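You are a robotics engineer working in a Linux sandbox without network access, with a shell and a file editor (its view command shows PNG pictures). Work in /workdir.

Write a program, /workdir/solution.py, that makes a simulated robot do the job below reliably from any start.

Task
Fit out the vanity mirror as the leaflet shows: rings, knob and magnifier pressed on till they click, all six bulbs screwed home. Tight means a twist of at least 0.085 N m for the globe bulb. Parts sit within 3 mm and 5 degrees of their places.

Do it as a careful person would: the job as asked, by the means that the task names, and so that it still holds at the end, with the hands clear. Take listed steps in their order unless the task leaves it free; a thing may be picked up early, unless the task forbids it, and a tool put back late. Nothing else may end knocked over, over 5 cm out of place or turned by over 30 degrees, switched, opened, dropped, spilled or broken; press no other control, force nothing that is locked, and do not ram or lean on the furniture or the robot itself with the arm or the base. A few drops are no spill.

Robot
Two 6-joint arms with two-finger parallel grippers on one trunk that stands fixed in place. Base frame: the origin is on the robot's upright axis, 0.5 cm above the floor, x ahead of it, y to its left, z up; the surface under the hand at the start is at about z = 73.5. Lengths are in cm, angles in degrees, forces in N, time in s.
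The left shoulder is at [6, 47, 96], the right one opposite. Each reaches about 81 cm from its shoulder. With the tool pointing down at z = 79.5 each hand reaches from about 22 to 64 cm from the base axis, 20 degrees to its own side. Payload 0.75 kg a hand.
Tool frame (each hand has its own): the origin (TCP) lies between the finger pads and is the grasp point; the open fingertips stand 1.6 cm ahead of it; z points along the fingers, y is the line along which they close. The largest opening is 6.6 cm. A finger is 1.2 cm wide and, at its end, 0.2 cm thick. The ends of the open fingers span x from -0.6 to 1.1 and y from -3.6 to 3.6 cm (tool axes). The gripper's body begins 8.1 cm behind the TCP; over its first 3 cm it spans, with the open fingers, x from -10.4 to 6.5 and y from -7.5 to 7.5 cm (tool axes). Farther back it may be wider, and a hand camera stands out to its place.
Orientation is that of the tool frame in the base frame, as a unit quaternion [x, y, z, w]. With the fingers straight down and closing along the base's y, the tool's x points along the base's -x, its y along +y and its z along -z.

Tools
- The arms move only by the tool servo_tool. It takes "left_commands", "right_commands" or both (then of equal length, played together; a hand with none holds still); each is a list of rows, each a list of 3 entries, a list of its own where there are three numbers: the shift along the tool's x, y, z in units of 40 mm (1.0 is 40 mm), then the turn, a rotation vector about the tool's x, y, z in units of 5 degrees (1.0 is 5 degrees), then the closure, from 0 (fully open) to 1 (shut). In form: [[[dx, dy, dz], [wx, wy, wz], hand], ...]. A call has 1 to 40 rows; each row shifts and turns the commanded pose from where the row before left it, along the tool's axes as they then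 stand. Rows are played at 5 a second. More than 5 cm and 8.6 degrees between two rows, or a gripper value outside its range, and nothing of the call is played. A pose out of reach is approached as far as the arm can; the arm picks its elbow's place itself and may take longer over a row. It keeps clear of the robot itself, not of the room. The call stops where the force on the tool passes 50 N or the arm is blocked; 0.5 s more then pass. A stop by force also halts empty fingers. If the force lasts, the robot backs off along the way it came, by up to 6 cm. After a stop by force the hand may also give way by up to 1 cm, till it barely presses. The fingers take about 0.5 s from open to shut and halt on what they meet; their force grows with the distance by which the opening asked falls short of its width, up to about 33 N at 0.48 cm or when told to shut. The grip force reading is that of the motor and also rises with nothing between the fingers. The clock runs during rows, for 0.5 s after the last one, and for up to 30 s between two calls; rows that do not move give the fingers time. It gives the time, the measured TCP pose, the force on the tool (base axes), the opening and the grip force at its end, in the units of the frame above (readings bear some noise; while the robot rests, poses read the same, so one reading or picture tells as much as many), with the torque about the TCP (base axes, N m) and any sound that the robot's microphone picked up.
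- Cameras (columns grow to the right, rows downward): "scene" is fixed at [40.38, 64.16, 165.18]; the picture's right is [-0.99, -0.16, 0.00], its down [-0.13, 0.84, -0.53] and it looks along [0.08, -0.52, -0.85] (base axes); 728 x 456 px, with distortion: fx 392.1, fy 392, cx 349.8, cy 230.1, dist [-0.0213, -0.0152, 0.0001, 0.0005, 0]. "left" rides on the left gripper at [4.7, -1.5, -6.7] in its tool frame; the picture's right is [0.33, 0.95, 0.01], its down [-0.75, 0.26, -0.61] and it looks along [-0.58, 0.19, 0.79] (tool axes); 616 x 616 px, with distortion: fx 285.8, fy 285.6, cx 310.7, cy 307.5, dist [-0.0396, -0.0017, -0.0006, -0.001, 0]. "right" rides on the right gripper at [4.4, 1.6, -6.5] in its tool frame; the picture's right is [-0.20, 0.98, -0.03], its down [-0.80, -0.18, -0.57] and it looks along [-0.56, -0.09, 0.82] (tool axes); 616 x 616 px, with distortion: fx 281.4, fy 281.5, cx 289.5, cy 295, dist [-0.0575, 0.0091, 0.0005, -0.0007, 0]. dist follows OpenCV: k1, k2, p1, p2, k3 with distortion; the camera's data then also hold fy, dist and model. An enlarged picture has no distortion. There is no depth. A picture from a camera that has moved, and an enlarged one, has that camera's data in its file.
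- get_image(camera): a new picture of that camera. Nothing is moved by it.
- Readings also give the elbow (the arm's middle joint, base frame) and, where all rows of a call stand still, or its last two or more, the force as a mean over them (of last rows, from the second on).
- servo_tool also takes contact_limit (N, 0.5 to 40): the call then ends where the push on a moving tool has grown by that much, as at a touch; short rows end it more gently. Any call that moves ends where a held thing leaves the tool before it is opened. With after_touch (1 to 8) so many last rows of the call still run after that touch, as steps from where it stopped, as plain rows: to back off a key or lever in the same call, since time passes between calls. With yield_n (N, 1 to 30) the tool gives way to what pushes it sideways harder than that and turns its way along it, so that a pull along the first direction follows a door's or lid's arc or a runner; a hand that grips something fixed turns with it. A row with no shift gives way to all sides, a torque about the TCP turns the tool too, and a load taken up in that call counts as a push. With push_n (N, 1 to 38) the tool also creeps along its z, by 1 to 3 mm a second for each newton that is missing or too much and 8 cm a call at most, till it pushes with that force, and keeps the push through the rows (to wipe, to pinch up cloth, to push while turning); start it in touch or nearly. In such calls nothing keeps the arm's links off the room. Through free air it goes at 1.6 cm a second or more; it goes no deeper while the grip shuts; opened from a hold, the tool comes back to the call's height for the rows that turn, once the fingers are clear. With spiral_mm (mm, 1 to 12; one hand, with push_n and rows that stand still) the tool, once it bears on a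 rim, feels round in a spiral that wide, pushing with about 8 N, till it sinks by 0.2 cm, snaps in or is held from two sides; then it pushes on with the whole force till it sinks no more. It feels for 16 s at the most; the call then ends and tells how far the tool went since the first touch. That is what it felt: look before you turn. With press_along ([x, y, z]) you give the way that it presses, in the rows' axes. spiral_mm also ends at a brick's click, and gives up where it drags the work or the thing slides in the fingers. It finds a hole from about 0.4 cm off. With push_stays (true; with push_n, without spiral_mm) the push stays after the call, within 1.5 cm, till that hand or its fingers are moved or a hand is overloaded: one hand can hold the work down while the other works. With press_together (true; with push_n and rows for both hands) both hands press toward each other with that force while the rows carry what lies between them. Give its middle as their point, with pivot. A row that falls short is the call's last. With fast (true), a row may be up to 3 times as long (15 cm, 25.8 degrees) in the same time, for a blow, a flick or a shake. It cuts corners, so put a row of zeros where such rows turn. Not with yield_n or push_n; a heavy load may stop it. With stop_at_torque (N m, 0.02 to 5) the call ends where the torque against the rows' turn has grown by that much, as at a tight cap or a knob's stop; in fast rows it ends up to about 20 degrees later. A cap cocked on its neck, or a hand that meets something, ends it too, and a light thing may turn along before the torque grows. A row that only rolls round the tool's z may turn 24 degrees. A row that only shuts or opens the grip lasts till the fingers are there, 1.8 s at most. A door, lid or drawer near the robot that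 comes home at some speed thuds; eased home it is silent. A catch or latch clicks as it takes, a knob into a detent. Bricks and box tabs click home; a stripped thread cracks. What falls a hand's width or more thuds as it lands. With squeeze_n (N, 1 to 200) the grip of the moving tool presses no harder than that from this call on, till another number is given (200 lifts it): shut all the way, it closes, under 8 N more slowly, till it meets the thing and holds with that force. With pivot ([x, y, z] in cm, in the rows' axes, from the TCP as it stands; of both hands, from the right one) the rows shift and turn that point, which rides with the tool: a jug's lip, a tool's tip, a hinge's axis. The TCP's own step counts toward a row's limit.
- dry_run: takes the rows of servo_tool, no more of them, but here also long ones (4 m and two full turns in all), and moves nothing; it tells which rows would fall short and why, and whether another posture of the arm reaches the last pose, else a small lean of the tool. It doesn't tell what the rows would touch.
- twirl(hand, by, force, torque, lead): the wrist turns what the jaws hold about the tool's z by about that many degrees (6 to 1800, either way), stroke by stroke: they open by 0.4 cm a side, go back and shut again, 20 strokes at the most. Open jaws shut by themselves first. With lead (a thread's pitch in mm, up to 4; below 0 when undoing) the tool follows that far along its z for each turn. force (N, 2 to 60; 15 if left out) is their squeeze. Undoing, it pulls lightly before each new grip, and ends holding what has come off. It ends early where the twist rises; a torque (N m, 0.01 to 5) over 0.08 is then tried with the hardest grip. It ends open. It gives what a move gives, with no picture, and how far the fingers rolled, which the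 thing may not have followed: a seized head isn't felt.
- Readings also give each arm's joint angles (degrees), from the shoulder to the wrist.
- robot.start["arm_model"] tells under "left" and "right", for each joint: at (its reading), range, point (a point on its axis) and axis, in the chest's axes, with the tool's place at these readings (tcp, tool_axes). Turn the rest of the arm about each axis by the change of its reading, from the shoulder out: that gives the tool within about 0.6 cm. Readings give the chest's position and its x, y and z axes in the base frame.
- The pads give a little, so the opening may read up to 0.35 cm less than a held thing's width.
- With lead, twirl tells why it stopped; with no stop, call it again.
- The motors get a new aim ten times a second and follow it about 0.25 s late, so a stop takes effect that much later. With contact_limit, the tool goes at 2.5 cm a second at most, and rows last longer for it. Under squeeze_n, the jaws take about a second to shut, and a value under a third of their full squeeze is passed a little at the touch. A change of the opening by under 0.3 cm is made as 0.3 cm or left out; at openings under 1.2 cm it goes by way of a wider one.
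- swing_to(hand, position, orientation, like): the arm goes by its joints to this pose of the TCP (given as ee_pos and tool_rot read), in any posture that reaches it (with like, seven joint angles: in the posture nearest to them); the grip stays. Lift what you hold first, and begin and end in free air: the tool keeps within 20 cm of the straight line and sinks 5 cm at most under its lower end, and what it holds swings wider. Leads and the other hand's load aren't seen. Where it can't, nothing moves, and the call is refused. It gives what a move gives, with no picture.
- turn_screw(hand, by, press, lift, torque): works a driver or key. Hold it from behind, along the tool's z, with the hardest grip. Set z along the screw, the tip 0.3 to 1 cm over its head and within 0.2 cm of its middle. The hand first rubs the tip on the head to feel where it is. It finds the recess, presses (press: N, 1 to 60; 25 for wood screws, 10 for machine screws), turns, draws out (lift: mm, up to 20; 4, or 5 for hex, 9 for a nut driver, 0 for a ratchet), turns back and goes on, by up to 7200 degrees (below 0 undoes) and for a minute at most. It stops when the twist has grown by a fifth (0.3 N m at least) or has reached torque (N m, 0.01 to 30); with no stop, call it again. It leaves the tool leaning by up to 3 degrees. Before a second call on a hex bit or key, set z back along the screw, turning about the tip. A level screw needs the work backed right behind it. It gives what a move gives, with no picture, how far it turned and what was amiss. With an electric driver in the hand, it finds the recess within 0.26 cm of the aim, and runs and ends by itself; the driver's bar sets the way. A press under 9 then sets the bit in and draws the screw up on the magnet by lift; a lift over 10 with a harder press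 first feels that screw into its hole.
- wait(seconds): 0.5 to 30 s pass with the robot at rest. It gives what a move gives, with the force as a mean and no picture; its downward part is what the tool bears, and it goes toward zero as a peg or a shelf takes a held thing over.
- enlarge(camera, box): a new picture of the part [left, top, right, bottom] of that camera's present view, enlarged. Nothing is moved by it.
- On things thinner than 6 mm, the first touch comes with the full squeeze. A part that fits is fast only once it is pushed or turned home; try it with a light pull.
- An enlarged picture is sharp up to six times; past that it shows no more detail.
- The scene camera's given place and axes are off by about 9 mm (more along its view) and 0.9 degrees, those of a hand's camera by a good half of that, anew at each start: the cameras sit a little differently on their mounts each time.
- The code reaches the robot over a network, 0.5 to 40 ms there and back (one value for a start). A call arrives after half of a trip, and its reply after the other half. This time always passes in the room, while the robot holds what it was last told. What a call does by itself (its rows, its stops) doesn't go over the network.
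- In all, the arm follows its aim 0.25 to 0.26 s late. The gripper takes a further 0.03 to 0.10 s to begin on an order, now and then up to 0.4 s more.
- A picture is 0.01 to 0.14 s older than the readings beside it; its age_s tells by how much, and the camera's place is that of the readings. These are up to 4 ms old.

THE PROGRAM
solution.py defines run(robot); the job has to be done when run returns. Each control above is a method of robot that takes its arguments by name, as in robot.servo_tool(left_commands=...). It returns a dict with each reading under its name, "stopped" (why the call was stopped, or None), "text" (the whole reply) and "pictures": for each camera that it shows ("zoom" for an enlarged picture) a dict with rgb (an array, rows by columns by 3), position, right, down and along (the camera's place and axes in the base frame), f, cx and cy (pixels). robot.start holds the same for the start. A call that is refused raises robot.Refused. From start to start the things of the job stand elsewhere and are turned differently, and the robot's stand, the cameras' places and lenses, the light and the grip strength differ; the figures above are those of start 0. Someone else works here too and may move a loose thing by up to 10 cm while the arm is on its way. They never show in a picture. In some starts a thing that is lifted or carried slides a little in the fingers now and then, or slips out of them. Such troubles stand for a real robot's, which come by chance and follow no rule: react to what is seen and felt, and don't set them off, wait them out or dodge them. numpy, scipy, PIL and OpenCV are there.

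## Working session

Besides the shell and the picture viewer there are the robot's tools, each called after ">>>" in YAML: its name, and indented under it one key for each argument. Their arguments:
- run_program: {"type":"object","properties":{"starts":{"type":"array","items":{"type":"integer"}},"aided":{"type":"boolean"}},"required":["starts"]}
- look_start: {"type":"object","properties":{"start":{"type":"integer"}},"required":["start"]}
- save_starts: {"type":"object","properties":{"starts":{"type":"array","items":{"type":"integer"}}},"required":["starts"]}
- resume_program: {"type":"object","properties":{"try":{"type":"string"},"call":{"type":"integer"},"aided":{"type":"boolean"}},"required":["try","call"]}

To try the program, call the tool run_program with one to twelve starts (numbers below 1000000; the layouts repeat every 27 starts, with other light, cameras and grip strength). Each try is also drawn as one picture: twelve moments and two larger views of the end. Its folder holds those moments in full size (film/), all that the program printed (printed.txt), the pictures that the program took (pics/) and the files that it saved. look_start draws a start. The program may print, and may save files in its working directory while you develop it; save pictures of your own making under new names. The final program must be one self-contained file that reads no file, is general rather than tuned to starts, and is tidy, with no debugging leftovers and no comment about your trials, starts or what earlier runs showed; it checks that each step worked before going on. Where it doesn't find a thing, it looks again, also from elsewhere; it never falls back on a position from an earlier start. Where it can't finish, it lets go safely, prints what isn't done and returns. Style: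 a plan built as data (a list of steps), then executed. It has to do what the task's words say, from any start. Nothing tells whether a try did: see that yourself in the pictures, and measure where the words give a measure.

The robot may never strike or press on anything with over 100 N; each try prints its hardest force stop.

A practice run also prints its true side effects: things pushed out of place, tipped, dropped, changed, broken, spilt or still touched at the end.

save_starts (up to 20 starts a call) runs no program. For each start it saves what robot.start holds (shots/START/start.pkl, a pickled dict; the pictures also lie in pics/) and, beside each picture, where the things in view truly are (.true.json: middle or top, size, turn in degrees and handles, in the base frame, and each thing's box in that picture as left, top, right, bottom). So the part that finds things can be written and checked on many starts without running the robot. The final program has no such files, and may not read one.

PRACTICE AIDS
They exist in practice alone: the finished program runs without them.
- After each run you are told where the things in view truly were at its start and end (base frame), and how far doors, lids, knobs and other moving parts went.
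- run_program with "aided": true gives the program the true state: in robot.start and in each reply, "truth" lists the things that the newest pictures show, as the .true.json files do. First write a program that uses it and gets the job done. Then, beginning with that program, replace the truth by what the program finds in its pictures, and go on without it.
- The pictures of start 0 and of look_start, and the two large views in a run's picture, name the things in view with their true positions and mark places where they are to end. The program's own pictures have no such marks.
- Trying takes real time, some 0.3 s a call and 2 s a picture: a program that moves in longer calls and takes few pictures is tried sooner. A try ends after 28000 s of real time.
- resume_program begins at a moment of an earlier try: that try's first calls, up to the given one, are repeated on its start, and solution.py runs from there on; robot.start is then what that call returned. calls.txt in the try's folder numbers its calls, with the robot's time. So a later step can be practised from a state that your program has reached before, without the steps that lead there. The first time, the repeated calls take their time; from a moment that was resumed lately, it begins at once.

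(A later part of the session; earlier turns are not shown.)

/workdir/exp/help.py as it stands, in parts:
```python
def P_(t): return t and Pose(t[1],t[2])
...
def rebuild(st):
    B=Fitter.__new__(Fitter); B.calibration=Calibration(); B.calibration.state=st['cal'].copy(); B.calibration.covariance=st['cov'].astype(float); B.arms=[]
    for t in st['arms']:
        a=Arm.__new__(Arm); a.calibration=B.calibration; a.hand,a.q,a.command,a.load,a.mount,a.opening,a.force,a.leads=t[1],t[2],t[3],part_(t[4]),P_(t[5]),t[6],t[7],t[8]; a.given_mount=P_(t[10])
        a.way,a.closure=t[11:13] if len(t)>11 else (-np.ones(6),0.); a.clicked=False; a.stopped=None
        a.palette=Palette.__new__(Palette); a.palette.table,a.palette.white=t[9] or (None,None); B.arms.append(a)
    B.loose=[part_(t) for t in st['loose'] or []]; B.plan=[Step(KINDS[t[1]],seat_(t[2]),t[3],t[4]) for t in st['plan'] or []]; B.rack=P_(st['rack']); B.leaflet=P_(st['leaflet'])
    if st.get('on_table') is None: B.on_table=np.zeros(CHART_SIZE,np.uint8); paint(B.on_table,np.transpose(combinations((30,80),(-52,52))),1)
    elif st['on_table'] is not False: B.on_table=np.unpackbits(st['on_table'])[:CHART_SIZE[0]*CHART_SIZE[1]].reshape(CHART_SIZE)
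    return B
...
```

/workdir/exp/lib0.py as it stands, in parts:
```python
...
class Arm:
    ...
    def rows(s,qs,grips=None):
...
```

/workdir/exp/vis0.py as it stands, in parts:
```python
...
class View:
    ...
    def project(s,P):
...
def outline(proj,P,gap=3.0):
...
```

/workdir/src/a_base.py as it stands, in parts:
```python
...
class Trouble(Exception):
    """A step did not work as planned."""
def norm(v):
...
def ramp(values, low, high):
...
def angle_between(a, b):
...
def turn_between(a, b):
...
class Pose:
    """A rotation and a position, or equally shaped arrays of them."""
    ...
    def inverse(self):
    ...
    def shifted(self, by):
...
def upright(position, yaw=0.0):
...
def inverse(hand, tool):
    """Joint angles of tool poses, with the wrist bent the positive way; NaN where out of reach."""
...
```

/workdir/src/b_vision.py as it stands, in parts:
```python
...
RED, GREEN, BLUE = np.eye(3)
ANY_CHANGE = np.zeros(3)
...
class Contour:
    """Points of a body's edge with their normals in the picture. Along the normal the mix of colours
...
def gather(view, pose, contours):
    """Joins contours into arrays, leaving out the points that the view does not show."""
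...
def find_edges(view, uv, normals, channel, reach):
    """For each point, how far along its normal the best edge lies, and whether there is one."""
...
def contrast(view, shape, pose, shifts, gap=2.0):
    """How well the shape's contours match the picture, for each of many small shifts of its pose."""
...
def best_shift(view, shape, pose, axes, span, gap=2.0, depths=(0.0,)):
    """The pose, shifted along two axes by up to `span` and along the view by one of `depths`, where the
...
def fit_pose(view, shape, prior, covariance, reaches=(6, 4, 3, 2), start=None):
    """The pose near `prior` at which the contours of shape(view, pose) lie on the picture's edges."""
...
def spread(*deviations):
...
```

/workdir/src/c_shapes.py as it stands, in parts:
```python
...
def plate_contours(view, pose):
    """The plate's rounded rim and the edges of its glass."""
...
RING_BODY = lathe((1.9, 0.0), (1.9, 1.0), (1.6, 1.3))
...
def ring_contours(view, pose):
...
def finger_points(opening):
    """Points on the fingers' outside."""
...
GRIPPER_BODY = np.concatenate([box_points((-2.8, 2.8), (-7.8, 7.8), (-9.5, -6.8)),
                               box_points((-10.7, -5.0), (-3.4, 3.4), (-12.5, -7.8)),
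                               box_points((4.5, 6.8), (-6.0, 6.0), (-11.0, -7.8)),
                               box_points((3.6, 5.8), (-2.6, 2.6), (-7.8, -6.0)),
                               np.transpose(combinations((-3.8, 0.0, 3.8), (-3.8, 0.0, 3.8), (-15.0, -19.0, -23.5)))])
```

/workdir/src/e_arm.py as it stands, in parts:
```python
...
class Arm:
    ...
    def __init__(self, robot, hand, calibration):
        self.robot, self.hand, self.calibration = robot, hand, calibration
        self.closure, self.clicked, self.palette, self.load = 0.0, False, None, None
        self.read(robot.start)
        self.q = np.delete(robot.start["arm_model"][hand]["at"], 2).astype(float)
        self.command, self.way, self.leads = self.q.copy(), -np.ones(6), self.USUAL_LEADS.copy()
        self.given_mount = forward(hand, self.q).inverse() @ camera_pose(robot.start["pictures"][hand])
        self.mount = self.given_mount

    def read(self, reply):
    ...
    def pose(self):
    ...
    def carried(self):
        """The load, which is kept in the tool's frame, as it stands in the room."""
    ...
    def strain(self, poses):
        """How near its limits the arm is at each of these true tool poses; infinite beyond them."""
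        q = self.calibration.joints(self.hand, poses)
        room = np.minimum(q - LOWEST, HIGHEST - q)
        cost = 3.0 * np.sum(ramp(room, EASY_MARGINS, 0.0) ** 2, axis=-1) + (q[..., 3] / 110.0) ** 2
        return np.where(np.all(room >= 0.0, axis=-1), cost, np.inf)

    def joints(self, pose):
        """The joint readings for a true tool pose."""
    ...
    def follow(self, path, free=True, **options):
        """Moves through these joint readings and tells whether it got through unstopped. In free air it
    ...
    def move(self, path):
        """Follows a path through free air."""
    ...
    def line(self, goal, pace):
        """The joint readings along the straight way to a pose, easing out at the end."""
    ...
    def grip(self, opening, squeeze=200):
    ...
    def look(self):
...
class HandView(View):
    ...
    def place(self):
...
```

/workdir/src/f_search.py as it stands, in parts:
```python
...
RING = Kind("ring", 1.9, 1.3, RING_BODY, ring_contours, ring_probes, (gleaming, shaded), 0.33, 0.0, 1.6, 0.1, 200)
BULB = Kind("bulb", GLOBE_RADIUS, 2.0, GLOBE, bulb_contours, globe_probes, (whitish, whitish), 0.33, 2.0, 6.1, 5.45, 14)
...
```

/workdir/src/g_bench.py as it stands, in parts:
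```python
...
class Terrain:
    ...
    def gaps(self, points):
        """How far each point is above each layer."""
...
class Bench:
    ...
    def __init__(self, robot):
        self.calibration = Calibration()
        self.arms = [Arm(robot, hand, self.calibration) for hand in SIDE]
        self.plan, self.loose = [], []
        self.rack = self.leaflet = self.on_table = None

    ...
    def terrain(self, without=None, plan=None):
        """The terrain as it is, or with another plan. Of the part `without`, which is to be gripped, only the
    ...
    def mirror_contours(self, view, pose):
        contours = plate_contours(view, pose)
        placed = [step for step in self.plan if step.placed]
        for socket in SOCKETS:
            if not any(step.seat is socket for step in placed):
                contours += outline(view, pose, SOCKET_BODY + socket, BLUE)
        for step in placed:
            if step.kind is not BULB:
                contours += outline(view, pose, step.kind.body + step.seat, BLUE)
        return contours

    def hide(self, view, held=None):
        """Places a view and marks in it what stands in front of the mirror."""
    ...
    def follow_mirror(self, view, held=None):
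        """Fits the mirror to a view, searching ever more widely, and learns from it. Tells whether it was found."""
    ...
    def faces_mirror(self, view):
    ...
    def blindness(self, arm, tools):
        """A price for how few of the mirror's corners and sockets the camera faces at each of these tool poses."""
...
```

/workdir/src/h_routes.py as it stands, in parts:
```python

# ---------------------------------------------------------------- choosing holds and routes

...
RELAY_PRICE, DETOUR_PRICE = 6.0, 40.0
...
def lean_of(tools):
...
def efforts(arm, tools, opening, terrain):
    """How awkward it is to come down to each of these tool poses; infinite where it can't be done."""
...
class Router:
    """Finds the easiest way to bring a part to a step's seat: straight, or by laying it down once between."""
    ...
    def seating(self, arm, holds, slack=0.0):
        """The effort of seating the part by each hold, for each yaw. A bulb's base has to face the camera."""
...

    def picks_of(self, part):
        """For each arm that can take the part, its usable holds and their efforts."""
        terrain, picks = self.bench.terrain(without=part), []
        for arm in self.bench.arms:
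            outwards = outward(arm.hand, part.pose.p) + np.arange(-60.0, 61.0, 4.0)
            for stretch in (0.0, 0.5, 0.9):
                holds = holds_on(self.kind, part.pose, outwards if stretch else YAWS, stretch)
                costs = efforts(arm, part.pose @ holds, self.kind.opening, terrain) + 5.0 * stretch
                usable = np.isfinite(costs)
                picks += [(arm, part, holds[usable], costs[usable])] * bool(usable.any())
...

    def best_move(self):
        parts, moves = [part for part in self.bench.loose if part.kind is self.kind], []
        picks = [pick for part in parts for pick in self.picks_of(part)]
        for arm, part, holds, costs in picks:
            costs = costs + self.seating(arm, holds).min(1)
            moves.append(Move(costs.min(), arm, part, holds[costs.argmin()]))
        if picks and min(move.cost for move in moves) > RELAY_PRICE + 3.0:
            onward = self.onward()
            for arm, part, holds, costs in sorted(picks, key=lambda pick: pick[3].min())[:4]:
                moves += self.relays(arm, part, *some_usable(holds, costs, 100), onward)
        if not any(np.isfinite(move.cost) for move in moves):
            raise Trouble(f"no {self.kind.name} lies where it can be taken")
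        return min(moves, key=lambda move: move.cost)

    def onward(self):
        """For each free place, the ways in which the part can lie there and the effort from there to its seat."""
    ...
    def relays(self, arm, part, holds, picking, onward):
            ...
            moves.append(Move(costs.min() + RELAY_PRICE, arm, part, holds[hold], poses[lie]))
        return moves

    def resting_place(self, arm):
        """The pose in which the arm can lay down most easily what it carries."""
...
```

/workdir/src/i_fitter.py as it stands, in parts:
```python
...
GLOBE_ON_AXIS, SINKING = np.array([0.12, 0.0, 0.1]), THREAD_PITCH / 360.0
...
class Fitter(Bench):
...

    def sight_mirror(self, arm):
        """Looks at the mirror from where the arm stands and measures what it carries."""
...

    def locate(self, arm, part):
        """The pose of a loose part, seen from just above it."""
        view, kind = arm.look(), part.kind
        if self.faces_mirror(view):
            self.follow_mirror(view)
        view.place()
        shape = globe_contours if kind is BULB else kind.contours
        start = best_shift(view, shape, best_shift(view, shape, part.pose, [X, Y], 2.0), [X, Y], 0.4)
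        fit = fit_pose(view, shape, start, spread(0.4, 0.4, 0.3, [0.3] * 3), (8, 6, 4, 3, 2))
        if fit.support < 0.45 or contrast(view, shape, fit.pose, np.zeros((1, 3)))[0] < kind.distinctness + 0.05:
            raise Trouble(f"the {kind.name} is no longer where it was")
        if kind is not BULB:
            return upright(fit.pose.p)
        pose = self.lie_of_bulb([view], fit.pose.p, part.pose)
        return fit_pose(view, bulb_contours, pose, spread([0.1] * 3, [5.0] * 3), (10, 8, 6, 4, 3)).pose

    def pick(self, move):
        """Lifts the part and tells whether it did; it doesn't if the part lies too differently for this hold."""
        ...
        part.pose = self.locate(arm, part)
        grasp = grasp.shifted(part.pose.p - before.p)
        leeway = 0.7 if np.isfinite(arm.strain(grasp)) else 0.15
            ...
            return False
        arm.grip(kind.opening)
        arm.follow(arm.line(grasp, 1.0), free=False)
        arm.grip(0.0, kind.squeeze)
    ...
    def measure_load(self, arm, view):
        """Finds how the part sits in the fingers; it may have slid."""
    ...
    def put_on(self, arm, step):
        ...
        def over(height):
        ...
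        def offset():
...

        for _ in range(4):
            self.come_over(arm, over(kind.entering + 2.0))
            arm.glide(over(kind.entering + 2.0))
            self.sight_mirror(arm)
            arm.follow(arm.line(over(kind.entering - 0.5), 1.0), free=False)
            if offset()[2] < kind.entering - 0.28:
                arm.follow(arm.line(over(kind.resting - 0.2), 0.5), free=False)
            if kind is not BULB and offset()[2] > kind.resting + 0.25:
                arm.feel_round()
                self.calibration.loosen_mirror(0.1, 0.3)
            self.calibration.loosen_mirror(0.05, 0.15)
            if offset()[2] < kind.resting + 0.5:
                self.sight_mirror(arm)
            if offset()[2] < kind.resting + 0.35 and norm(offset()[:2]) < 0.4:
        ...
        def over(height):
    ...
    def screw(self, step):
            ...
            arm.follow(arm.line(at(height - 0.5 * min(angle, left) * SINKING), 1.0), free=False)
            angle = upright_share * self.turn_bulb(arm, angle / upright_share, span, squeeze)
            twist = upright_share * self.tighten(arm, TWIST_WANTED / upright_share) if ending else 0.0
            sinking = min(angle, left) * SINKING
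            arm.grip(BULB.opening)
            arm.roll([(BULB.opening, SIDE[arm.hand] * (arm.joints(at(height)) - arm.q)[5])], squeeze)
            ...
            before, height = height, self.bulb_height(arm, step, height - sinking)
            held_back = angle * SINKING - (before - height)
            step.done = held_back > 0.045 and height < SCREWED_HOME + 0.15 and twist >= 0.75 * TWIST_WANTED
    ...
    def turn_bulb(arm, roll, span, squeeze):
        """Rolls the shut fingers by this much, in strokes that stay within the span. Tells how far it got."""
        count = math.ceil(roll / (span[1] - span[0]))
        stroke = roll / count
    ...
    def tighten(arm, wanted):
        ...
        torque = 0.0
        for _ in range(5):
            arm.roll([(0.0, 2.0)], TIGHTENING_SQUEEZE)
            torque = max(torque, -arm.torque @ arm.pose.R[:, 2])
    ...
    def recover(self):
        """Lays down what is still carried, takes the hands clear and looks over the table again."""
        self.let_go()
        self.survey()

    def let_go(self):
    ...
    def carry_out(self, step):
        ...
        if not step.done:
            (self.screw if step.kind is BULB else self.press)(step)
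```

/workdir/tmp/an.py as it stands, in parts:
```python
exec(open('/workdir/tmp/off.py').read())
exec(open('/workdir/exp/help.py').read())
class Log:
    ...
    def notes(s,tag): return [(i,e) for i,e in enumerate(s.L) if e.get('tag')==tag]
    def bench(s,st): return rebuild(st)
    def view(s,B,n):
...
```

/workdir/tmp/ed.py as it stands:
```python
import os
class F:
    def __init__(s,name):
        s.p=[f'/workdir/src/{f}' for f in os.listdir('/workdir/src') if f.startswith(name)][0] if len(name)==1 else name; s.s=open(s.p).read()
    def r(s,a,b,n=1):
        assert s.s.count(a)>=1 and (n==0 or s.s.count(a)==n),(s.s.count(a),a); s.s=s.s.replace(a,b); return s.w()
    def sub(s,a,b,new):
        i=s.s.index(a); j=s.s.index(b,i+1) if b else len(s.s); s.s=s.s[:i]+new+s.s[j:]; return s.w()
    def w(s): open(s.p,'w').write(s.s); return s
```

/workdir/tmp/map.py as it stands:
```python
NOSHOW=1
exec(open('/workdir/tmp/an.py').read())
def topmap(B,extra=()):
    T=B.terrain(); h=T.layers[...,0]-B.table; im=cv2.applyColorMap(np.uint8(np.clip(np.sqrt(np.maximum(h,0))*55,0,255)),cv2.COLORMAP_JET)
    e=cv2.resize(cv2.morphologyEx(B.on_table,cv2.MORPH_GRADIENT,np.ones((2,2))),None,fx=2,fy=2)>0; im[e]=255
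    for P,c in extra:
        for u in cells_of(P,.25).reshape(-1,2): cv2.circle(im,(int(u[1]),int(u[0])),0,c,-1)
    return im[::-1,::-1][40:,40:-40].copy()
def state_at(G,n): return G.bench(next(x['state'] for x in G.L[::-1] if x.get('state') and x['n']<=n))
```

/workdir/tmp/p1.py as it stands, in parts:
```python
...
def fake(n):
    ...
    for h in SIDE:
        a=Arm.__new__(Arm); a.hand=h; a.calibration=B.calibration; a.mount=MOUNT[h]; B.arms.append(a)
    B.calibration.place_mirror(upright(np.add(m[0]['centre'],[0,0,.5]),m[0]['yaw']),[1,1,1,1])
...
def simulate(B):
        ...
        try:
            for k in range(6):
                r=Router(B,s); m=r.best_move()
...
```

```bash
cd /workdir && python tmp/an.py 027_start218 340 520 | cut -c1-150 | awk '!/^49/' | head -60
```

```text
342  mirror True 0.94 181 [-0.    0.   -0.01  0.04]
342  load 0.80 67 [-0.03  0.01  0.06 -0.08  0.95  0.1 ] w3.71
345  mirror True 0.86 135 [-0.02  0.02  0.01 -0.01]
345  load 0.75 60 [-0.01 -0.    0.01 -0.15 -0.11 -0.19] w3.71
348  mirror True 0.84 125 [ 0.01 -0.   -0.   -0.  ]
348  load 0.79 68 [ 0.01  0.01 -0.02 -0.34  1.45 -0.56] w3.71
350  screw right lean 15 [np.float64(-168.0), np.float64(168.0)]
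358  mirror True 0.84 117 [-0.    0.01 -0.   -0.02]
361  mirror True 0.78 128 [ 0.   -0.    0.   -0.02]
361   bulb_height 5.404 0.88
372  mirror True 0.80 134 [-0.    0.22 -0.    0.21]
372   bulb_height 4.922 0.86
382  mirror True 0.79 133 [-0.03  0.16  0.    0.17]
382   bulb_height 4.623 0.92
      387 stopped in row 15 (right hand): the held thing left the tool; the commanded pose is now the measured one None
388   tighten 0.205 0.92
394  mirror True 0.44 55 [-0.57 -0.2  -0.   -2.45]
394   bulb_height 4.592 0.94
      398 stopped in row 15 (right hand): the held thing left the tool; the commanded pose is now the measured one None
399   tighten 0.284 0.94
405  mirror True 0.81 145 [-0.13 -0.09  0.   -0.49]
405   bulb_height 4.585 0.94
      408 stopped in row 12 (right hand): the held thing left the tool; the commanded pose is now the measured one None
409   tighten 0.296 0.94
415  mirror True 0.39 52 [-0.31 -0.09  0.   -1.07]
415   bulb_height 4.592 0.92
      418 stopped in row 12 (right hand): the held thing left the tool; the commanded pose is now the measured one None
420   tighten 0.53 0.92
426  mirror True 0.80 154 [-0.01 -0.03  0.   -0.15]
426   bulb_height 4.59 0.94
      429 stopped in row 12 (right hand): the held thing left the tool; the commanded pose is now the measured one None
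430   tighten 0.226 0.94
436  mirror True 0.76 134 [-0.27 -0.05  0.   -1.07]
436   bulb_height 4.597 0.92
      439 stopped in row 12 (right hand): the held thing left the tool; the commanded pose is now the measured one None
441   tighten 0.519 0.92
447  mirror True 0.76 134 [-0.12 -0.05  0.   -0.58]
447   bulb_height 4.588 0.94
      450 stopped in row 12 (right hand): the held thing left the tool; the commanded pose is now the measured one None
451   tighten 0.308 0.94
457  mirror True 0.78 142 [-0.12 -0.06  0.   -0.48]
457   bulb_height 4.57 0.92
457 !screw the bulb does not get tight
457   recover
502  mirror True 0.85 165 [ 0.01  0.   -0.01  0.01]
505  mirror True 0.80 155 [ 0. -0. -0. -0.]
505   bulb_height 4.583 0.92
511   tighten 0.626 0.92
517  mirror True 0.80 159 [ 0.01 -0.05  0.   -0.54]
517   bulb_height 4.594 0.92
517 == bulb [11.6  0.5] t 849
517 move 5.4 left [60.9  48.38 75.44] lean 30  
```

```bash
cd /workdir && cat tmp/po.py; python tmp/po.py 027_start217 027_start218 027_start220 027_start222 027_start238 027_start239 | cut -c1-150 > tmp/o.txt; wc -l tmp/o.txt; head -5 tmp/o.txt; python - <<'E'
import pickle,glob
for d in sorted(glob.glob('/workdir/runs/02[27]_*')):
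    L=pickle.load(open(d+'/log.pkl','rb')); h=None; out=[]
    for e in L:
        if e.get('tag')=='<bulb_height': h=e['result']
        if e.get('tag')=='<screwing_pose': import math; lean=round(math.degrees(math.acos(-e['result'][1][2,2])))
        if e['call']=='servo_tool' and 'left the tool' in str(e['r'].get('stopped')) and h: out.append((e['n'],lean,round(float(h),2)))
        if e.get('tag')=='!put_on': out.append((e['n'],e['error'][9:25]))
    print(d[-12:],out)
E
```

```text
NOSHOW=1
exec(open('/workdir/tmp/an.py').read())
# put_on attempts: offset at each sight
for run in sys.argv[1:]:
    G=Log(run); print('==',run); cur=None
    for e in G.L:
        t=e.get('tag')
        if t=='>put_on': cur=e; rows=[]; hand=e['args'][1][1]; step=e['args'][2]
        elif cur and t=='<sight_mirror':
            B=G.bench(e['state']); a=[x for x in B.arms if x.hand==hand][0]; c=a.carried().pose; o=c.p-B.mirror(step[2]); k=KINDS[step[1]]
            if o[2]<k.entering+1: rows.append(f"{e['n']}:{norm(o[:2]):.2f},{o[2]-k.resting:.2f},{angle_between(c.R[:,2],Z):.0f}")
            elif o[2]<k.entering+3: rows.append('|')
        elif cur and t in('<put_on','!put_on'):
            if t[0]=='!' or rows.count('|')>1 or os.environ.get('ALL'): print(cur['n'],step[1],hand[0],'lean',round(float(lean_of(a.pose))),'r',round(radius(hand,B.mirror(step[2]))),*rows,e.get('error','OK')[-22:])
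            cur=None
15 tmp/o.txt
== 027_start217
342 ring r lean 10 r 60 | 351:0.11,0.47,1 | 362:0.37,-0.05,0 OK
== 027_start218
== 027_start220
329 ring r lean 41 r 67 | 347:0.38,1.99,1 350:0.58,0.01,0 | 361:0.09,0.02,0 OK
s/022_start0 [(134, 'fier does not go'), (233, 'fier does not go'), (378, 'fier does not go'), (555, 'does not go on'), (791, 'arm cannot reach'), (877, 25, 5.43), (888, 25, 5.42), (929, 25, 4.62), (1089, 20, 4.63), (1106, 'sits badly in th'), (1188, 8, 5.44), (1210, 8, 4.67), (1220, 8, 4.61), (1230, 8, 4.61), (1240, 8, 4.6), (1253, 8, 4.6), (1421, 0, 4.5)]
/022_start21 [(100, 'does not go on'), (469, 'does not go on'), (709, 20, 4.96), (729, 20, 4.62), (746, 20, 4.61), (767, 'arm cannot reach'), (827, 'arm cannot reach'), (1079, 40, 4.9), (1111, 40, 4.64)]
s/022_start3 [(384, 'does not go on')]
s/022_start8 [(180, 'fier does not go'), (515, 'does not go on'), (795, 8, 4.61), (874, 8, 4.64), (1102, 0, 4.64)]
027_start217 [(643, 25, 4.64), (796, 0, 4.64), (894, 20, 4.97)]
027_start218 [(387, 15, 4.62), (398, 15, 4.59), (408, 15, 4.58), (418, 15, 4.59), (429, 15, 4.59), (439, 15, 4.6), (450, 15, 4.59), (565, 15, 4.93), (574, 15, 4.86), (593, 15, 4.63), (606, 15, 4.61), (670, 0, 4.6), (751, 8, 4.61), (762, 8, 4.61), (773, 8, 4.61), (936, 0, 4.57)]
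027_start220 [(786, 0, 4.63), (869, 0, 4.64), (879, 0, 4.6), (890, 0, 4.59), (901, 0, 4.6)]
027_start222 [(440, 'r is not where i'), (567, 15, 5.44), (587, 15, 4.8), (606, 15, 4.6), (616, 15, 4.58), (686, 0, 4.86), (776, 0, 4.62), (1017, 0, 4.63)]
027_start238 [(524, 8, 4.65), (544, 'sits badly in th'), (716, 'does not go on'), (934, 25, 4.65), (945, 25, 4.57), (956, 25, 4.58), (968, 25, 4.57), (1052, 0, 4.62), (1063, 0, 4.62)]
027_start239 [(452, 'sits badly in th'), (588, 35, 4.64), (684, 30, 4.65), (783, 15, 4.61), (842, 8, 5.45), (871, 8, 4.61), (881, 8, 4.57), (891, 8, 4.6), (1060, 0, 4.63), (1070, 0, 4.6), (1080, 0, 4.61), (1091, 0, 4.62), (1101, 0, 4.6), (1111, 0, 4.6)]
```

```bash
cd /workdir && python tmp/cl.py 027_start218 383 420 | grep -v "roll -\?0 .* w [56]" | cut -c1-130;  python - <<'E'
import pickle,glob,re
import numpy as np
for d in sorted(glob.glob('/workdir/runs/027_*'))[1:4]:
    L=pickle.load(open(d+'/log.pkl','rb')); h=None; out=[]
    for e in L:
        if e.get('tag')=='<bulb_height': h=e['result']
        if e['call']=='servo_tool' and 'left the tool' in str(e['r'].get('stopped')) and h:
            hand='left' if 'left_commands' in e['kw'] else 'right'; rows=e['kw'][hand+'_commands']; k=int(re.search(r'row (\d+)',e['r']['stopped'])[1])
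            out.append(f"{h:.2f}:{k}/{len(rows)},{sum(5*r[1][2] for r in rows[:k] if r[2]==1):.0f},w{e['r'][hand+'_grip_width']},g{e['r'][hand+'_grip_force']}")
    print(*out)
E
```

```text
385 servo r 12 roll 24 at [11.43  9.44  4.81] F [-0. -6.  1.] Tz 0.11 w 3.71 g 2  
386 servo r 15 roll 0 at [11.41  9.56  4.84] F [ 2. -3.  2.] Tz 0.21 w 3.58 g 2  
387 servo r 15 roll 0 at [11.46  9.72  4.92] F [-2. -2.  0.] Tz -0.02 w 3.20 g 0  stopped in row 15 (right hand): the held thing l
388 servo r 2 roll 2 at [11.51  9.75  4.92] F [2. 0. 3.] Tz 0.21 w 3.07 g 10  
390 servo r 3 roll -26 at [11.43  9.69  4.93] F [2. 2. 0.] Tz -0.01 w 5.18 g 0  
394 pic ([43.5, 5.4, 75.4], -98.0)
397 servo r 12 roll 24 at [11.59  8.94  4.25] F [-5. -5.  0.] Tz 0.22 w 3.55 g 5  
398 servo r 15 roll -0 at [11.57  9.05  4.23] F [-0. -1.  2.] Tz -0.05 w 3.55 g 3  stopped in row 15 (right hand): the held thing 
399 servo r 2 roll 2 at [11.58  9.06  4.23] F [3. 2. 3.] Tz 0.28 w 3.49 g 12  
401 servo r 3 roll -24 at [11.61  9.1   4.24] F [1. 1. 1.] Tz -0.03 w 5.18 g 0  
402 servo r 8 roll -1 at [11.72  8.26 11.72] F [ 2.  2. -2.] Tz 0.02 w 5.18 g 0  
405 pic ([43.4, 5.4, 75.4], -98.0)
408 servo r 12 roll 24 at [11.34  9.65  4.99] F [-1. -1. -0.] Tz 0.01 w 3.52 g 3  stopped in row 12 (right hand): the held thing l
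409 servo r 2 roll 2 at [11.36  9.66  4.99] F [ 4.  2. -1.] Tz 0.30 w 3.46 g 11  
411 servo r 3 roll -26 at [11.28  9.6   5.  ] F [2. 2. 1.] Tz -0.03 w 5.18 g 0  
415 pic ([43.1, 5.3, 75.4], -100.0)
418 servo r 12 roll 24 at [11.6   8.9   4.31] F [-1. -1. -1.] Tz -0.12 w 3.58 g 2  stopped in row 12 (right hand): the held thing 
419 servo r 2 roll 2 at [11.6   8.91  4.31] F [-4. -5. -0.] Tz 0.10 w 3.55 g 12  
420 servo r 2 roll 2 at [11.6   8.92  4.31] F [ 0. -1. -0.] Tz 0.53 w 3.55 g 12  
4.62:15/15,48,w3.2,g0.0 4.59:15/15,50,w3.55,g2.8 4.58:12/12,47,w3.52,g2.8 4.59:12/12,50,w3.58,g2.3 4.59:12/12,49,w3.62,g3.0 4.60:12/12,51,w3.68,g3.4 4.59:12/12,49,w3.68,g3.5 4.93:17/22,124,w3.42,g2.3 4.86:21/30,147,w3.58,g2.3 4.63:15/15,49,w3.46,g3.6 4.61:15/15,45,w3.39,g6.5 4.60:15/15,49,w3.33,g2.1 4.61:15/15,46,w3.39,g2.6 4.61:15/15,48,w3.62,g2.5 4.61:15/15,48,w3.58,g3.4 4.57:10/10,40,w3.55,g2.0
4.63:15/15,47,w3.46,g2.6 4.64:15/15,48,w3.42,g2.6 4.60:12/12,49,w3.46,g4.0 4.59:15/15,46,w3.44,g2.2 4.60:15/15,47,w3.44,g2.9
5.44:18/24,124,w3.35,g2.1 4.80:22/24,212,w3.25,g0.0 4.60:14/15,53,w3.41,g2.1 4.58:12/12,46,w3.44,g4.0 4.86:19/28,130,w3.32,g2.9 4.62:13/13,41,w3.47,g4.0 4.63:15/15,46,w3.44,g4.7
```

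```bash
cd /workdir && tail -10 tmp/o.txt; cat > tmp/d7.py <<'E'
exec(open('/workdir/tmp/map.py').read())
for run,n in (('027_start238',544),('027_start239',452),('022_start0',1106)):
    G=Log(run); e=[x for x in G.L if x.get('tag')=='>put_on' and x['n']==n][0]; B=G.bench(e['state']); st=[s for s in B.plan if not s.placed and s.kind is BULB][0]
    m=[x for x in G.L if x.get('tag')=='<best_move' and x['n']<n][-1]['result']; arm=[a for a in B.arms if a.hand==m[2]][0]; r=Router(B,st)
    for hold in (P_(m[4]),arm.load.pose.inverse()):
        c=r.seating(arm,hold[None],.15)[0]; print(run,-hold.R[2],hold.inverse().p,c[np.isfinite(c)])
    seats=upright(r.seats.p[0],np.arange(0,360,3.)); T=seats@hold; ok=np.isfinite(arm.strain(T)); print('  lean',lean_of(T[0]),'strain',ok.sum(),'up',(ok&np.isfinite(arm.strain(T.shifted(6*Z)))).sum(),'all',np.isfinite(efforts(arm,T,BULB.opening,r.terrain)).sum(),'fing',r.terrain.gaps(T[ok](finger_points(BULB.opening)))[...,0].min(1).max(),'body',r.terrain.gaps(T[ok](GRIPPER_BODY))[...,0].min(1).max())
E
python tmp/d7.py
```

```text
472 bulb l lean 53 r 71 | 483:0.26,0.40,1 | 494:0.04,-0.07,2 OK
== 027_start222
429 ring r lean 45 r 68 | or is not where it was
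== 027_start238
544 bulb l lean 50 r 72 s badly in the fingers
676 bulb l lean 50 r 66 | | 695:0.19,0.38,0 | 705:0.22,0.43,1 | 715:0.30,0.48,0 he bulb does not go on
775 bulb l lean 40 r 66 | 785:0.22,0.50,0 | 796:0.05,-0.08,1 OK
== 027_start239
282 ring l lean 28 r 63 | 292:0.02,0.49,7 | 304:0.07,-0.01,0 OK
452 bulb l lean 47 r 74 s badly in the fingers
027_start238 [ 0.63 -0.14  0.76] [ 0.35 -0.    0.3 ] [4.36 2.53 3.14]
027_start238 [ 0.55 -0.11  0.83] [0.3 0.  0.3] []Traceback (most recent call last):
  File "/workdir/tmp/d7.py", line 7, in <module>
    seats=upright(r.seats.p[0],np.arange(0,360,3.)); T=seats@hold; ok=np.isfinite(arm.strain(T)); print('  lean',lean_of(T[0]),'strain',ok.sum(),'up',(ok&np.isfinite(arm.strain(T.shifted(6*Z)))).sum(),'all',np.isfinite(efforts(arm,T,BULB.opening,r.terrain)).sum(),'fing',r.terrain.gaps(T[ok](finger_points(BULB.opening)))[...,0].min(1).max(),'body',r.terrain.gaps(T[ok](GRIPPER_BODY))[...,0].min(1).max())
                                                                                                                                                                                                                                                                               ~~~~~~~~~~~~~~~~~~~~~~~~~~~~~~~~~~~~~~~~~~~~~~~~~~~~~~~~~~~~~~~~~~~~^^
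    return umr_maximum(a, axis, None, out, keepdims, initial, where)
ValueError: zero-size array to reduction operation maximum which has no identity
```

```bash
cd /workdir && cat tmp/po2.py; python tmp/po2.py b 027_start238 027_start220 | cut -c1-220; python tmp/cl.py 027_start238 690 716 | cut -c1-100 | grep -v swing
```

```text
NOSHOW=1
exec(open('/workdir/tmp/an.py').read())
# first descents: believed offset in (radial, tangential), depth, force
for run in sys.argv[2:]:
    G=Log(run); print('==',run); cur=None
    for e in G.L:
        t=e.get('tag')
        if t=='>put_on': cur=e; rows=[]; hand=e['args'][1][1]; step=e['args'][2]
        elif cur and t=='<sight_mirror':
            B=G.bench(e['state']); a=[x for x in B.arms if x.hand==hand][0]; c=a.carried().pose; S=B.mirror(step[2]); o=c.p-S; k=KINDS[step[1]]
            if k.entering+1<o[2]<k.entering+3 and G.calls[e['n']+1]['call']=='servo_tool':
                a.read(G.calls[e['n']+1]['r']); o=(a.carried().pose.p-S)@spin(Z,outward(hand,S)); rows.append(f"[{o[0]*10:.1f} {o[1]*10:.1f} z{(o[2]-k.entering)*10:.1f} F{a.force[2]:.0f}]")
        elif cur and t in('<put_on','!put_on'):
            if step[1][0] in sys.argv[1] and rows: print(cur['n'],step[1][:4],hand[0],round(float(lean_of(a.pose))),*rows)
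            cur=None
== 027_start238
477 bulb r 50 [-0.6 0.8 z-5.0 F4]
605 bulb l 44 [0.2 1.8 z-3.0 F2]
676 bulb l 50 [1.8 -0.5 z-1.2 F1] [1.8 0.5 z-2.8 F5] [2.0 1.0 z-1.9 F3] [2.6 1.7 z-1.6 F4]
775 bulb l 40 [1.6 -1.1 z-1.6 F2] [-0.8 0.5 z-4.3 F2]
874 bulb l 42 [0.1 0.5 z-4.6 F2]
1007 bulb r 40 [1.3 -0.8 z-4.0 F2]
== 027_start220
405 bulb r 42 [-0.2 0.1 z-5.8 F1]
472 bulb l 53 [-0.4 0.3 z-4.5 F3] [-0.4 0.2 z-4.6 F2]
572 bulb l 42 [0.6 -0.7 z-3.6 F1]
655 bulb l 43 [-0.5 -0.0 z-6.9 F3]
738 bulb l 43 [-0.5 -0.1 z-6.3 F2]
823 bulb l 50 [0.8 0.1 z-3.7 F2]
690 pic ([43.0, -5.8, 75.7], 177.0)
691 servo l 6 roll -1 at [11.4   8.95 12.77] F [-4.  9.  0.] Tz 0.03 w 3.66 g 13  
692 servo l 6 roll -0 at [11.54  8.99  8.45] F [ 1. -0.  2.] Tz -0.03 w 3.66 g 13  
693 pic ([43.0, -5.8, 75.7], 177.0)
694 servo l 6 roll 0 at [11.29  9.14  6.23] F [-5.  8.  5.] Tz 0.02 w 3.66 g 12  
695 pic ([43.0, -5.8, 75.7], 177.0)
696 servo l 7 roll 1 at [11.29  9.12 10.87] F [-0.  1. -4.] Tz 0.05 w 3.66 g 13  
697 servo l 5 roll -1 at [11.37  2.3  13.43] F [ 4. -7. -2.] Tz -0.00 w 3.66 g 13  
699 servo l 4 roll -0 at [11.61  1.97 13.57] F [ 6. -7. -3.] Tz -0.00 w 3.66 g 13  
700 pic ([43.0, -5.8, 75.7], 177.0)
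701 servo l 6 roll -1 at [11.52  8.91 12.55] F [-5.  8. -0.] Tz 0.03 w 3.66 g 13  
702 servo l 6 roll -1 at [11.49  8.91  8.28] F [ 0. -1.  2.] Tz -0.06 w 3.66 g 13  
703 pic ([43.0, -5.8, 75.7], 177.0)
704 servo l 6 roll 1 at [11.24  9.14  6.31] F [-2.  6.  3.] Tz -0.00 w 3.66 g 12  
705 pic ([43.0, -5.8, 75.7], 177.0)
706 servo l 7 roll 1 at [11.29  9.29 11.12] F [-2.  1. -4.] Tz 0.07 w 3.66 g 13  
707 servo l 5 roll -0 at [11.64  2.19 13.83] F [ 4. -7. -2.] Tz -0.05 w 3.66 g 13  
709 servo l 4 roll -2 at [11.55  1.78 13.22] F [-0. -1.  2.] Tz -0.03 w 3.66 g 13  
710 pic ([43.0, -5.8, 75.7], 177.0)
711 servo l 6 roll 1 at [11.31  9.17 12.73] F [-6.  8.  1.] Tz 0.00 w 3.66 g 13  
712 servo l 6 roll -0 at [11.49  8.98  8.45] F [ 2. -1.  0.] Tz -0.05 w 3.66 g 13  
713 pic ([43.0, -5.8, 75.7], 177.0)
714 servo l 6 roll 0 at [11.15  9.16  6.35] F [-5.  9.  4.] Tz 0.02 w 3.66 g 12  
715 pic ([43.0, -5.8, 75.7], 177.0)
716 servo l 7 roll 1 at [11.04  9.35 11.12] F [ 2. -2. -4.] Tz 0.03 w 3.66 g 13  
```

```bash
cd /workdir && cat > tmp/jl.py <<'E'
NOSHOW=1
exec(open('/workdir/tmp/an.py').read())
# joint-level: jl.py RUN lo hi
G=Log(sys.argv[1]); lo,hi=map(int,sys.argv[2:4])
for e in G.L:
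    if e['call']=='note' and lo<=e['n']<=hi:
        if e['tag']=='>follow': a0=e['args'][0]
        if e['tag']=='<follow' and e['args'][1] and e['n']>lo:
            a=e['args'][0]; goal=e['args'][1][-1]; print(e['n'],'want',goal-a0[2],'miss',a[2]-goal,'lead',(a[3]-goal)[:5])
print(a[2])
E
python tmp/jl.py 027_start238 690 715
```

```text
691 want [  4.57  11.29 -19.3  -12.12   1.    17.62] miss [-0.02 -0.48  0.6   0.73 -0.47 -0.44] lead [ 0.2  -0.54 -1.03  0.06  0.1 ]
692 want [ 0.    4.24  0.61  6.43 -2.58 -7.84] miss [ 0.1  -0.08  0.33  0.47 -0.23 -0.18] lead [ 0.22 -0.26 -0.11  0.43 -0.28]
694 want [-0.12  2.83 -0.48  3.58 -1.   -4.29] miss [-0.03  0.06 -0.5  -0.39  0.13  0.44] lead [-0.15 -0.21 -1.45  0.15 -0.14]
696 want [ 0.02 -4.88 -0.58 -8.32  3.02  9.49] miss [-0.03  0.22 -0.34 -0.62  0.45  0.46] lead [ 0.21 -2.61 -1.45 -0.47  0.42]
697 want [ -4.41 -13.31  19.58  11.03  -0.34 -14.74] miss [ 0.    0.66 -1.06 -0.72  0.19  0.76] lead [-0.15 -2.61 -0.31  0.15 -0.14]
699 want [-0.   -0.3   0.57  0.22 -0.02 -0.35] miss [ 0.01 -0.2   0.29  0.29 -0.18 -0.25] lead [-0.15 -3.01  0.33  0.58 -0.14]
701 want [  4.46  11.63 -19.48 -12.74   1.21  17.25] miss [ 0.05 -0.28  0.38 -0.09 -0.05  0.01] lead [ 0.21 -0.3  -1.3  -0.39  0.42]
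702 want [-0.03  4.1   0.55  6.38 -2.79 -7.4 ] miss [-0.03  0.1   0.14 -0.02  0.18  0.15] lead [-0.17 -0.13  0.08  0.42 -0.13]
704 want [-0.03  2.6   0.05  5.52 -1.61 -6.05] miss [-0.08 -0.06 -0.21  0.8  -0.13 -0.58] lead [-0.17 -0.19 -1.55  0.44 -0.24]
706 want [ 0.02 -4.87 -0.53 -8.57  2.83  9.73] miss [ 0.11  0.15 -0.48 -0.25  0.18  0.53] lead [ 0.18 -2.85 -1.55 -0.33  0.42]
707 want [ -4.47 -13.19  19.3    9.2    0.4  -13.61] miss [ 0.05 -0.03 -0.47 -0.12  0.43  0.4 ] lead [-0.17 -2.85 -0.01  0.44  0.42]
709 want [ 0.01  0.03  0.18 -0.39 -0.42  0.19] miss [-0.14  0.02  0.45  0.19 -0.16 -0.09] lead [-0.17 -0.18  0.28 -0.31 -0.32]
711 want [  4.58  11.44 -19.69 -12.76   1.16  17.14] miss [-0.02  0.25 -0.88 -0.61  0.47  0.76] lead [ 0.17 -0.18 -1.55 -0.31  0.2 ]
712 want [-0.    3.56  2.05  7.94 -3.44 -9.16] miss [ 0.03  0.05 -0.12 -0.56  0.26  0.36] lead [ 0.19 -0.33  0.19  0.63 -0.32]
714 want [-0.07  2.77 -0.12  4.62 -1.37 -4.79] miss [-0.14  0.02 -0.48  0.3  -0.   -0.27] lead [-0.19 -0.36 -0.99  0.97 -0.48]
[ 59.62  50.42  70.37  63.43  28.19 -58.88]
```

```bash
cd /workdir && cat > tmp/b1.py <<'E'
NOSHOW=1
exec(open('/workdir/tmp/an.py').read())
# residual bias / hit rate of ring outline variants at the logged mirror poses
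V={'blue':lambda v,P,s:outline(v,P,RING_BODY+s,BLUE),'any':lambda v,P,s:outline(v,P,RING_BODY+s,ANY_CHANGE),'chroma':lambda v,P,s:outline(v,P,RING_BODY+s,np.array([-1,0,1.])),'chroma2':lambda v,P,s:outline(v,P,RING_BODY+s,np.array([-.7,0,1.])),
   'top':lambda v,P,s:[Contour(c.points+s,c.normals,c.channel,c.weight) for c in ring_contours(v,P@upright(s))],'plate':None}
for run in sys.argv[1:]:
    G=Log(run); R={k:[] for k in V}
    for i,e in G.notes('<follow_mirror')[::3]:
        B=G.bench(e['state']); rings=[s for s in B.plan if s.kind is RING and s.done]
        if not rings or G.calls[e['n']]['call']!='get_image': continue
        v=G.view(B,e['n']); B.hide(v,v.arm.carried()); P=B.mirror
        for k,f in V.items():
            pts,nr,ch,w=gather(v,P,[c for s in rings for c in f(v,P,s.seat)] if f else plate_contours(v,P))
            if len(pts)<20: continue
            off,found=find_edges(v,v.project(P(pts)),nr,ch,2); R[k].append((np.mean(found&(np.abs(off)<1)),np.median(off[found]) if found.any() else 0))
    print(run,*[f"{k} {np.mean(np.array(r)[:,0]):.2f}/{np.percentile(np.array(r)[:,0],10):.2f} b{np.mean(np.array(r)[:,1]):.2f} |" for k,r in R.items()])
E
python tmp/b1.py 027_start217 027_start218 027_start220 027_start222 027_start238 027_start239
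```

```text
027_start217 blue 0.65/0.55 b-0.04 | any 0.84/0.75 b-0.03 | chroma 0.76/0.63 b-0.43 | chroma2 0.74/0.62 b-0.18 | top 0.83/0.71 b-0.08 | plate 0.88/0.77 b0.05 |
027_start218 blue 0.70/0.60 b-0.06 | any 0.81/0.73 b-0.04 | chroma 0.60/0.49 b-0.61 | chroma2 0.74/0.66 b-0.30 | top 0.82/0.71 b-0.09 | plate 0.93/0.88 b-0.01 |
027_start220 blue 0.81/0.73 b-0.05 | any 0.91/0.85 b-0.03 | chroma 0.74/0.62 b-0.48 | chroma2 0.86/0.77 b-0.17 | top 0.87/0.79 b-0.07 | plate 0.93/0.83 b0.02 |
027_start222 blue 0.62/0.45 b-0.04 | any 0.82/0.70 b-0.07 | chroma 0.71/0.53 b-0.49 | chroma2 0.70/0.57 b-0.20 | top 0.83/0.72 b-0.08 | plate 0.93/0.85 b0.01 |
027_start238 blue 0.73/0.65 b-0.03 | any 0.83/0.74 b-0.01 | chroma 0.74/0.63 b-0.43 | chroma2 0.81/0.76 b-0.17 | top 0.83/0.75 b-0.07 | plate 0.93/0.87 b-0.03 |
027_start239 blue 0.75/0.67 b-0.09 | any 0.85/0.76 b-0.08 | chroma 0.84/0.77 b-0.41 | chroma2 0.82/0.76 b-0.23 | top 0.85/0.80 b-0.13 | plate 0.94/0.87 b-0.02 |
```

```bash
cd /workdir && cat > tmp/e1.py <<'E'
exec(open('/workdir/tmp/ed.py').read())
g=F('g')
g.r('''            if step.kind is not BULB:
                contours += outline(view, pose, step.kind.body + step.seat, BLUE)
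''','''            if step.kind is RING:
                contours += outline(view, pose, RING_BODY + step.seat, ANY_CHANGE, 0.6)
            elif step.kind is not BULB:
                contours += outline(view, pose, step.kind.body + step.seat, BLUE)
''')
g.r("self.plan, self.loose = [], []","self.plan, self.loose, self.missed = [], [], []")
e=F('e')
e.r("self.closure, self.clicked, self.palette, self.load = 0.0, False, None, None","self.closure, self.clicked, self.palette, self.load, self.shunned = 0.0, False, None, None, []")
e.r('''        """How near its limits the arm is at each of these true tool poses; infinite beyond them."""''','''        """How near the arm is at each of these true tool poses to its limits, or to a posture in which something
        went wrong; infinite beyond the limits."""''')
e.r('''(q[..., 3] / 110.0) ** 2
''','''(q[..., 3] / 110.0) ** 2
        for posture in self.shunned:
            cost += 4.0 * ramp(np.linalg.norm(q - posture, axis=-1), 70.0, 0.0)
''')
h=F('h')
h.sub('    def picks_of','        for arm in self.bench.arms','''    def picks_of(self, part, plan=None):
        """For each arm that can take the part, its usable holds and their efforts."""
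        terrain, picks = self.bench.terrain(part, plan), []
''')
h.r('''    def best_move(self):
        parts, moves = [part for part in self.bench.loose if part.kind is self.kind], []
        picks = [pick for part in parts for pick in self.picks_of(part)]
''','''    def best_move(self):
        """Parts that the finished mirror would wall in are taken first."""
        parts = [part for part in self.bench.loose if part.kind is self.kind]
        finished = [replace(step, placed=True, done=True) for step in self.bench.plan]
        walled_in = [part for part in parts if all(costs.min() > 9.0 for *_, costs in self.picks_of(part, finished))]
        for some in (walled_in, parts):
            moves = [move for move in self.moves(some) if move.cost < (DETOUR_PRICE if some is walled_in else np.inf)]
            if moves:
                return min(moves, key=lambda move: move.cost)
        raise Trouble(f"no {self.kind.name} lies where it can be taken")

    def moves(self, parts):
        picks, moves = [pick for part in parts for pick in self.picks_of(part)], []
''')
h.sub('        if not any(np.isfinite(move.cost) for move in moves):','    def onward','''        return moves

''')
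i=F('i')
i.sub('    def sight_mirror','    # ---------------------------------------------------------','''    def sight_mirror(self, arm, insisting=True):
        """Looks at the mirror from where the arm stands and measures what it carries."""
        view = arm.look()
        found = self.follow_mirror(view, arm.carried())
        if arm.load:
            self.measure_load(arm, view)
        if insisting and not found and self.blindness(arm, arm.pose) < 1.0:
            raise Trouble("the mirror is not where it was")
        return view

''')
i.sub('    def locate','        if kind is not BULB:\n            return upright','''    def locate(self, arm, part):
        """The pose of a loose part, seen from just above it. Where it was missed before and the look over the
        table has found it again, a faint outline will do."""
        view, kind = arm.look(), part.kind
        if self.faces_mirror(view):
            self.follow_mirror(view)
        view.place()
        shape = globe_contours if kind is BULB else kind.contours
        confirmed = any(norm(place - part.pose.p) < 1.2 for place in self.missed)
        start = best_shift(view, shape, part.pose, [X, Y], 0.5 if confirmed else 2.0)
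        start = best_shift(view, shape, start, [X, Y], 0.4)
        fit = fit_pose(view, shape, start, spread(0.4, 0.4, 0.3, [0.3] * 3), (8, 6, 4, 3, 2))
        clear = fit.support > 0.45 and contrast(view, shape, fit.pose, np.zeros((1, 3)))[0] > kind.distinctness + 0.05
        if not clear and not confirmed:
            self.missed.append(part.pose.p)
            raise Trouble(f"the {kind.name} is no longer where it was")
''')
i.sub('        grasp = grasp.shifted(part.pose.p - before.p)','        arm.grip(kind.opening)\n        arm.follow(arm.line(grasp','''        grasp = Pose(turn_between(before.R[:, 2], part.pose.R[:, 2]) @ before.R, part.pose.p) @ move.hold
        change = max(norm(part.pose.p - before.p) / 0.7, angle_between(part.pose.R[:, 2], before.R[:, 2]) / 12.0)
        usable = np.isfinite(efforts(arm, grasp[None], kind.opening, self.terrain(without=part))[0])
        if change > (1.0 if usable else 0.25):
            return False
''')
i.r('''        for _ in range(4):
            self.come_over''','''        for _ in range(5):
            self.come_over''')
i.r('''            arm.follow(arm.line(over(kind.entering - 0.5), 1.0), free=False)
            if offset()[2] < kind.entering - 0.28:
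                arm.follow(arm.line(over(kind.resting - 0.2), 0.5), free=False)
''','''            arm.follow(arm.line(over(kind.entering - 0.5), 1.0), free=False)
            for _ in range(2 * (kind is BULB)):
                if kind.entering - 0.35 < offset()[2] < kind.entering:
                    arm.follow(arm.line(over(kind.entering - 0.5), 1.0), free=False)
            if offset()[2] < kind.entering - 0.28:
                arm.follow(arm.line(over(kind.resting - 0.2), 0.5), free=False)
''')
i.r('''            if offset()[2] < kind.resting + 0.5:
                self.sight_mirror(arm)''','''            if offset()[2] < kind.resting + 0.5:
                self.sight_mirror(arm, insisting=False)''')
i.r('''            angle = upright_share * self.turn_bulb(arm, angle / upright_share, span, squeeze)
''','''            rolled = upright_share * self.turn_bulb(arm, angle / upright_share, span, squeeze)
''').r("sinking = min(angle, left) * SINKING\n","sinking = min(rolled, left) * SINKING\n").r("held_back = angle * SINKING","held_back = (angle if ending else rolled) * SINKING")
i.r('''Tells how far it got."""''','''Tells how far it got
        before the bulb stayed behind."""''')
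i.r('''        """Lays down what is still carried, takes the hands clear and looks over the table again."""
''','''        """Lays down what is still carried, takes the hands clear and looks over the table again."""
        for arm in self.arms:
            arm.shunned += [] if arm.at_home else [arm.q]
''')
i.r('''            (self.screw if step.kind is BULB else self.press)(step)
''','''            (self.screw if step.kind is BULB else self.press)(step)
        for arm in self.arms:
            arm.shunned = []
''')
F('j').r("range(4)","range(6)")
F('/workdir/exp/help.py').r("a.clicked=False; a.stopped=None","a.clicked=False; a.stopped=None; a.shunned=[]; B.missed=[]")
F('/workdir/tmp/p1.py').r("a.hand=h;","a.hand=h; a.shunned=[];")
E
python tmp/e1.py; python tmp/p1.py > tmp/o.txt; grep -c . tmp/o.txt; grep '!!' tmp/o.txt; cut -c1-12 tmp/o.txt | tr '\n' ';'; grep '^22 ' tmp/o.txt
```

```text
22
2 0 8 Kr0/0:1 M!!no magnifier Rr10/10:1 Rr0/0:1 Rr0/0:1 Rr10g:7>l0/0:1 Rr10g:7>l0/0:1 Rr38/38:6 Bl24g:16>r38/42:4 Bl30/50:6 Bl30/51:6 Bl20/55:7 Bl30/50:10 Bl10t:11>l38/42:4
22 1 8 Kr15/15:2 Mr30/30:3 Rr10/10:1 Rr15/15:2 Rr0/0:1 Rr38/38:5 Rr10/10:1 Rr30/30:4 Bl10g:10>r38/40:4 Bl38/42:5 Bl30/50:7 Bl20t:10>l38/40:4 Bl38g:15>r38/40:4 B!!no bulb lies
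24 1 12 Kr0/0:1 Mr0/0:0 Rr15/15:1 Rr0/0:1 Rr0/0:1 Rr45/45:6 Rr30/30:3 Rr15/15:2 Bl10g:10>r38/40:4 Bl30/50:5 Bl20/56:7 Bl0t:10>l38/40:3 Bl20t:11>l38/42:4 B!!no bulb lies
0 0 11 Kr20/;2 0 8 Kr0/0:;3 0 12 Kr0/0;4 0 7 Kr0/0:;5 0 10 Kr20/;6 0 7 Kr0/0:;8 0 9 Kl0/0:;9 0 6 Kr0/0:;10 0 9 Kr15/;12 0 18 Kr0/;13 0 11 Kr0/;14 0 10 Kr0/;15 0 13 Kr15;17 0 6 Kr20/;18 0 7 Kr20/;19 0 8 Kr30/;21 0 9 Kr0/0;22 1 8 Kr15/;23 0 9 Kr45/;24 1 12 Kr0/;25 0 8 Kr10/;26 0 6 Kr10/;22 1 8 Kr15/15:2 Mr30/30:3 Rr10/10:1 Rr15/15:2 Rr0/0:1 Rr38/38:5 Rr10/10:1 Rr30/30:4 Bl10g:10>r38/40:4 Bl38/42:5 Bl30/50:7 Bl20t:10>l38/40:4 Bl38g:15>r38/40:4 B!!no bulb lies
```

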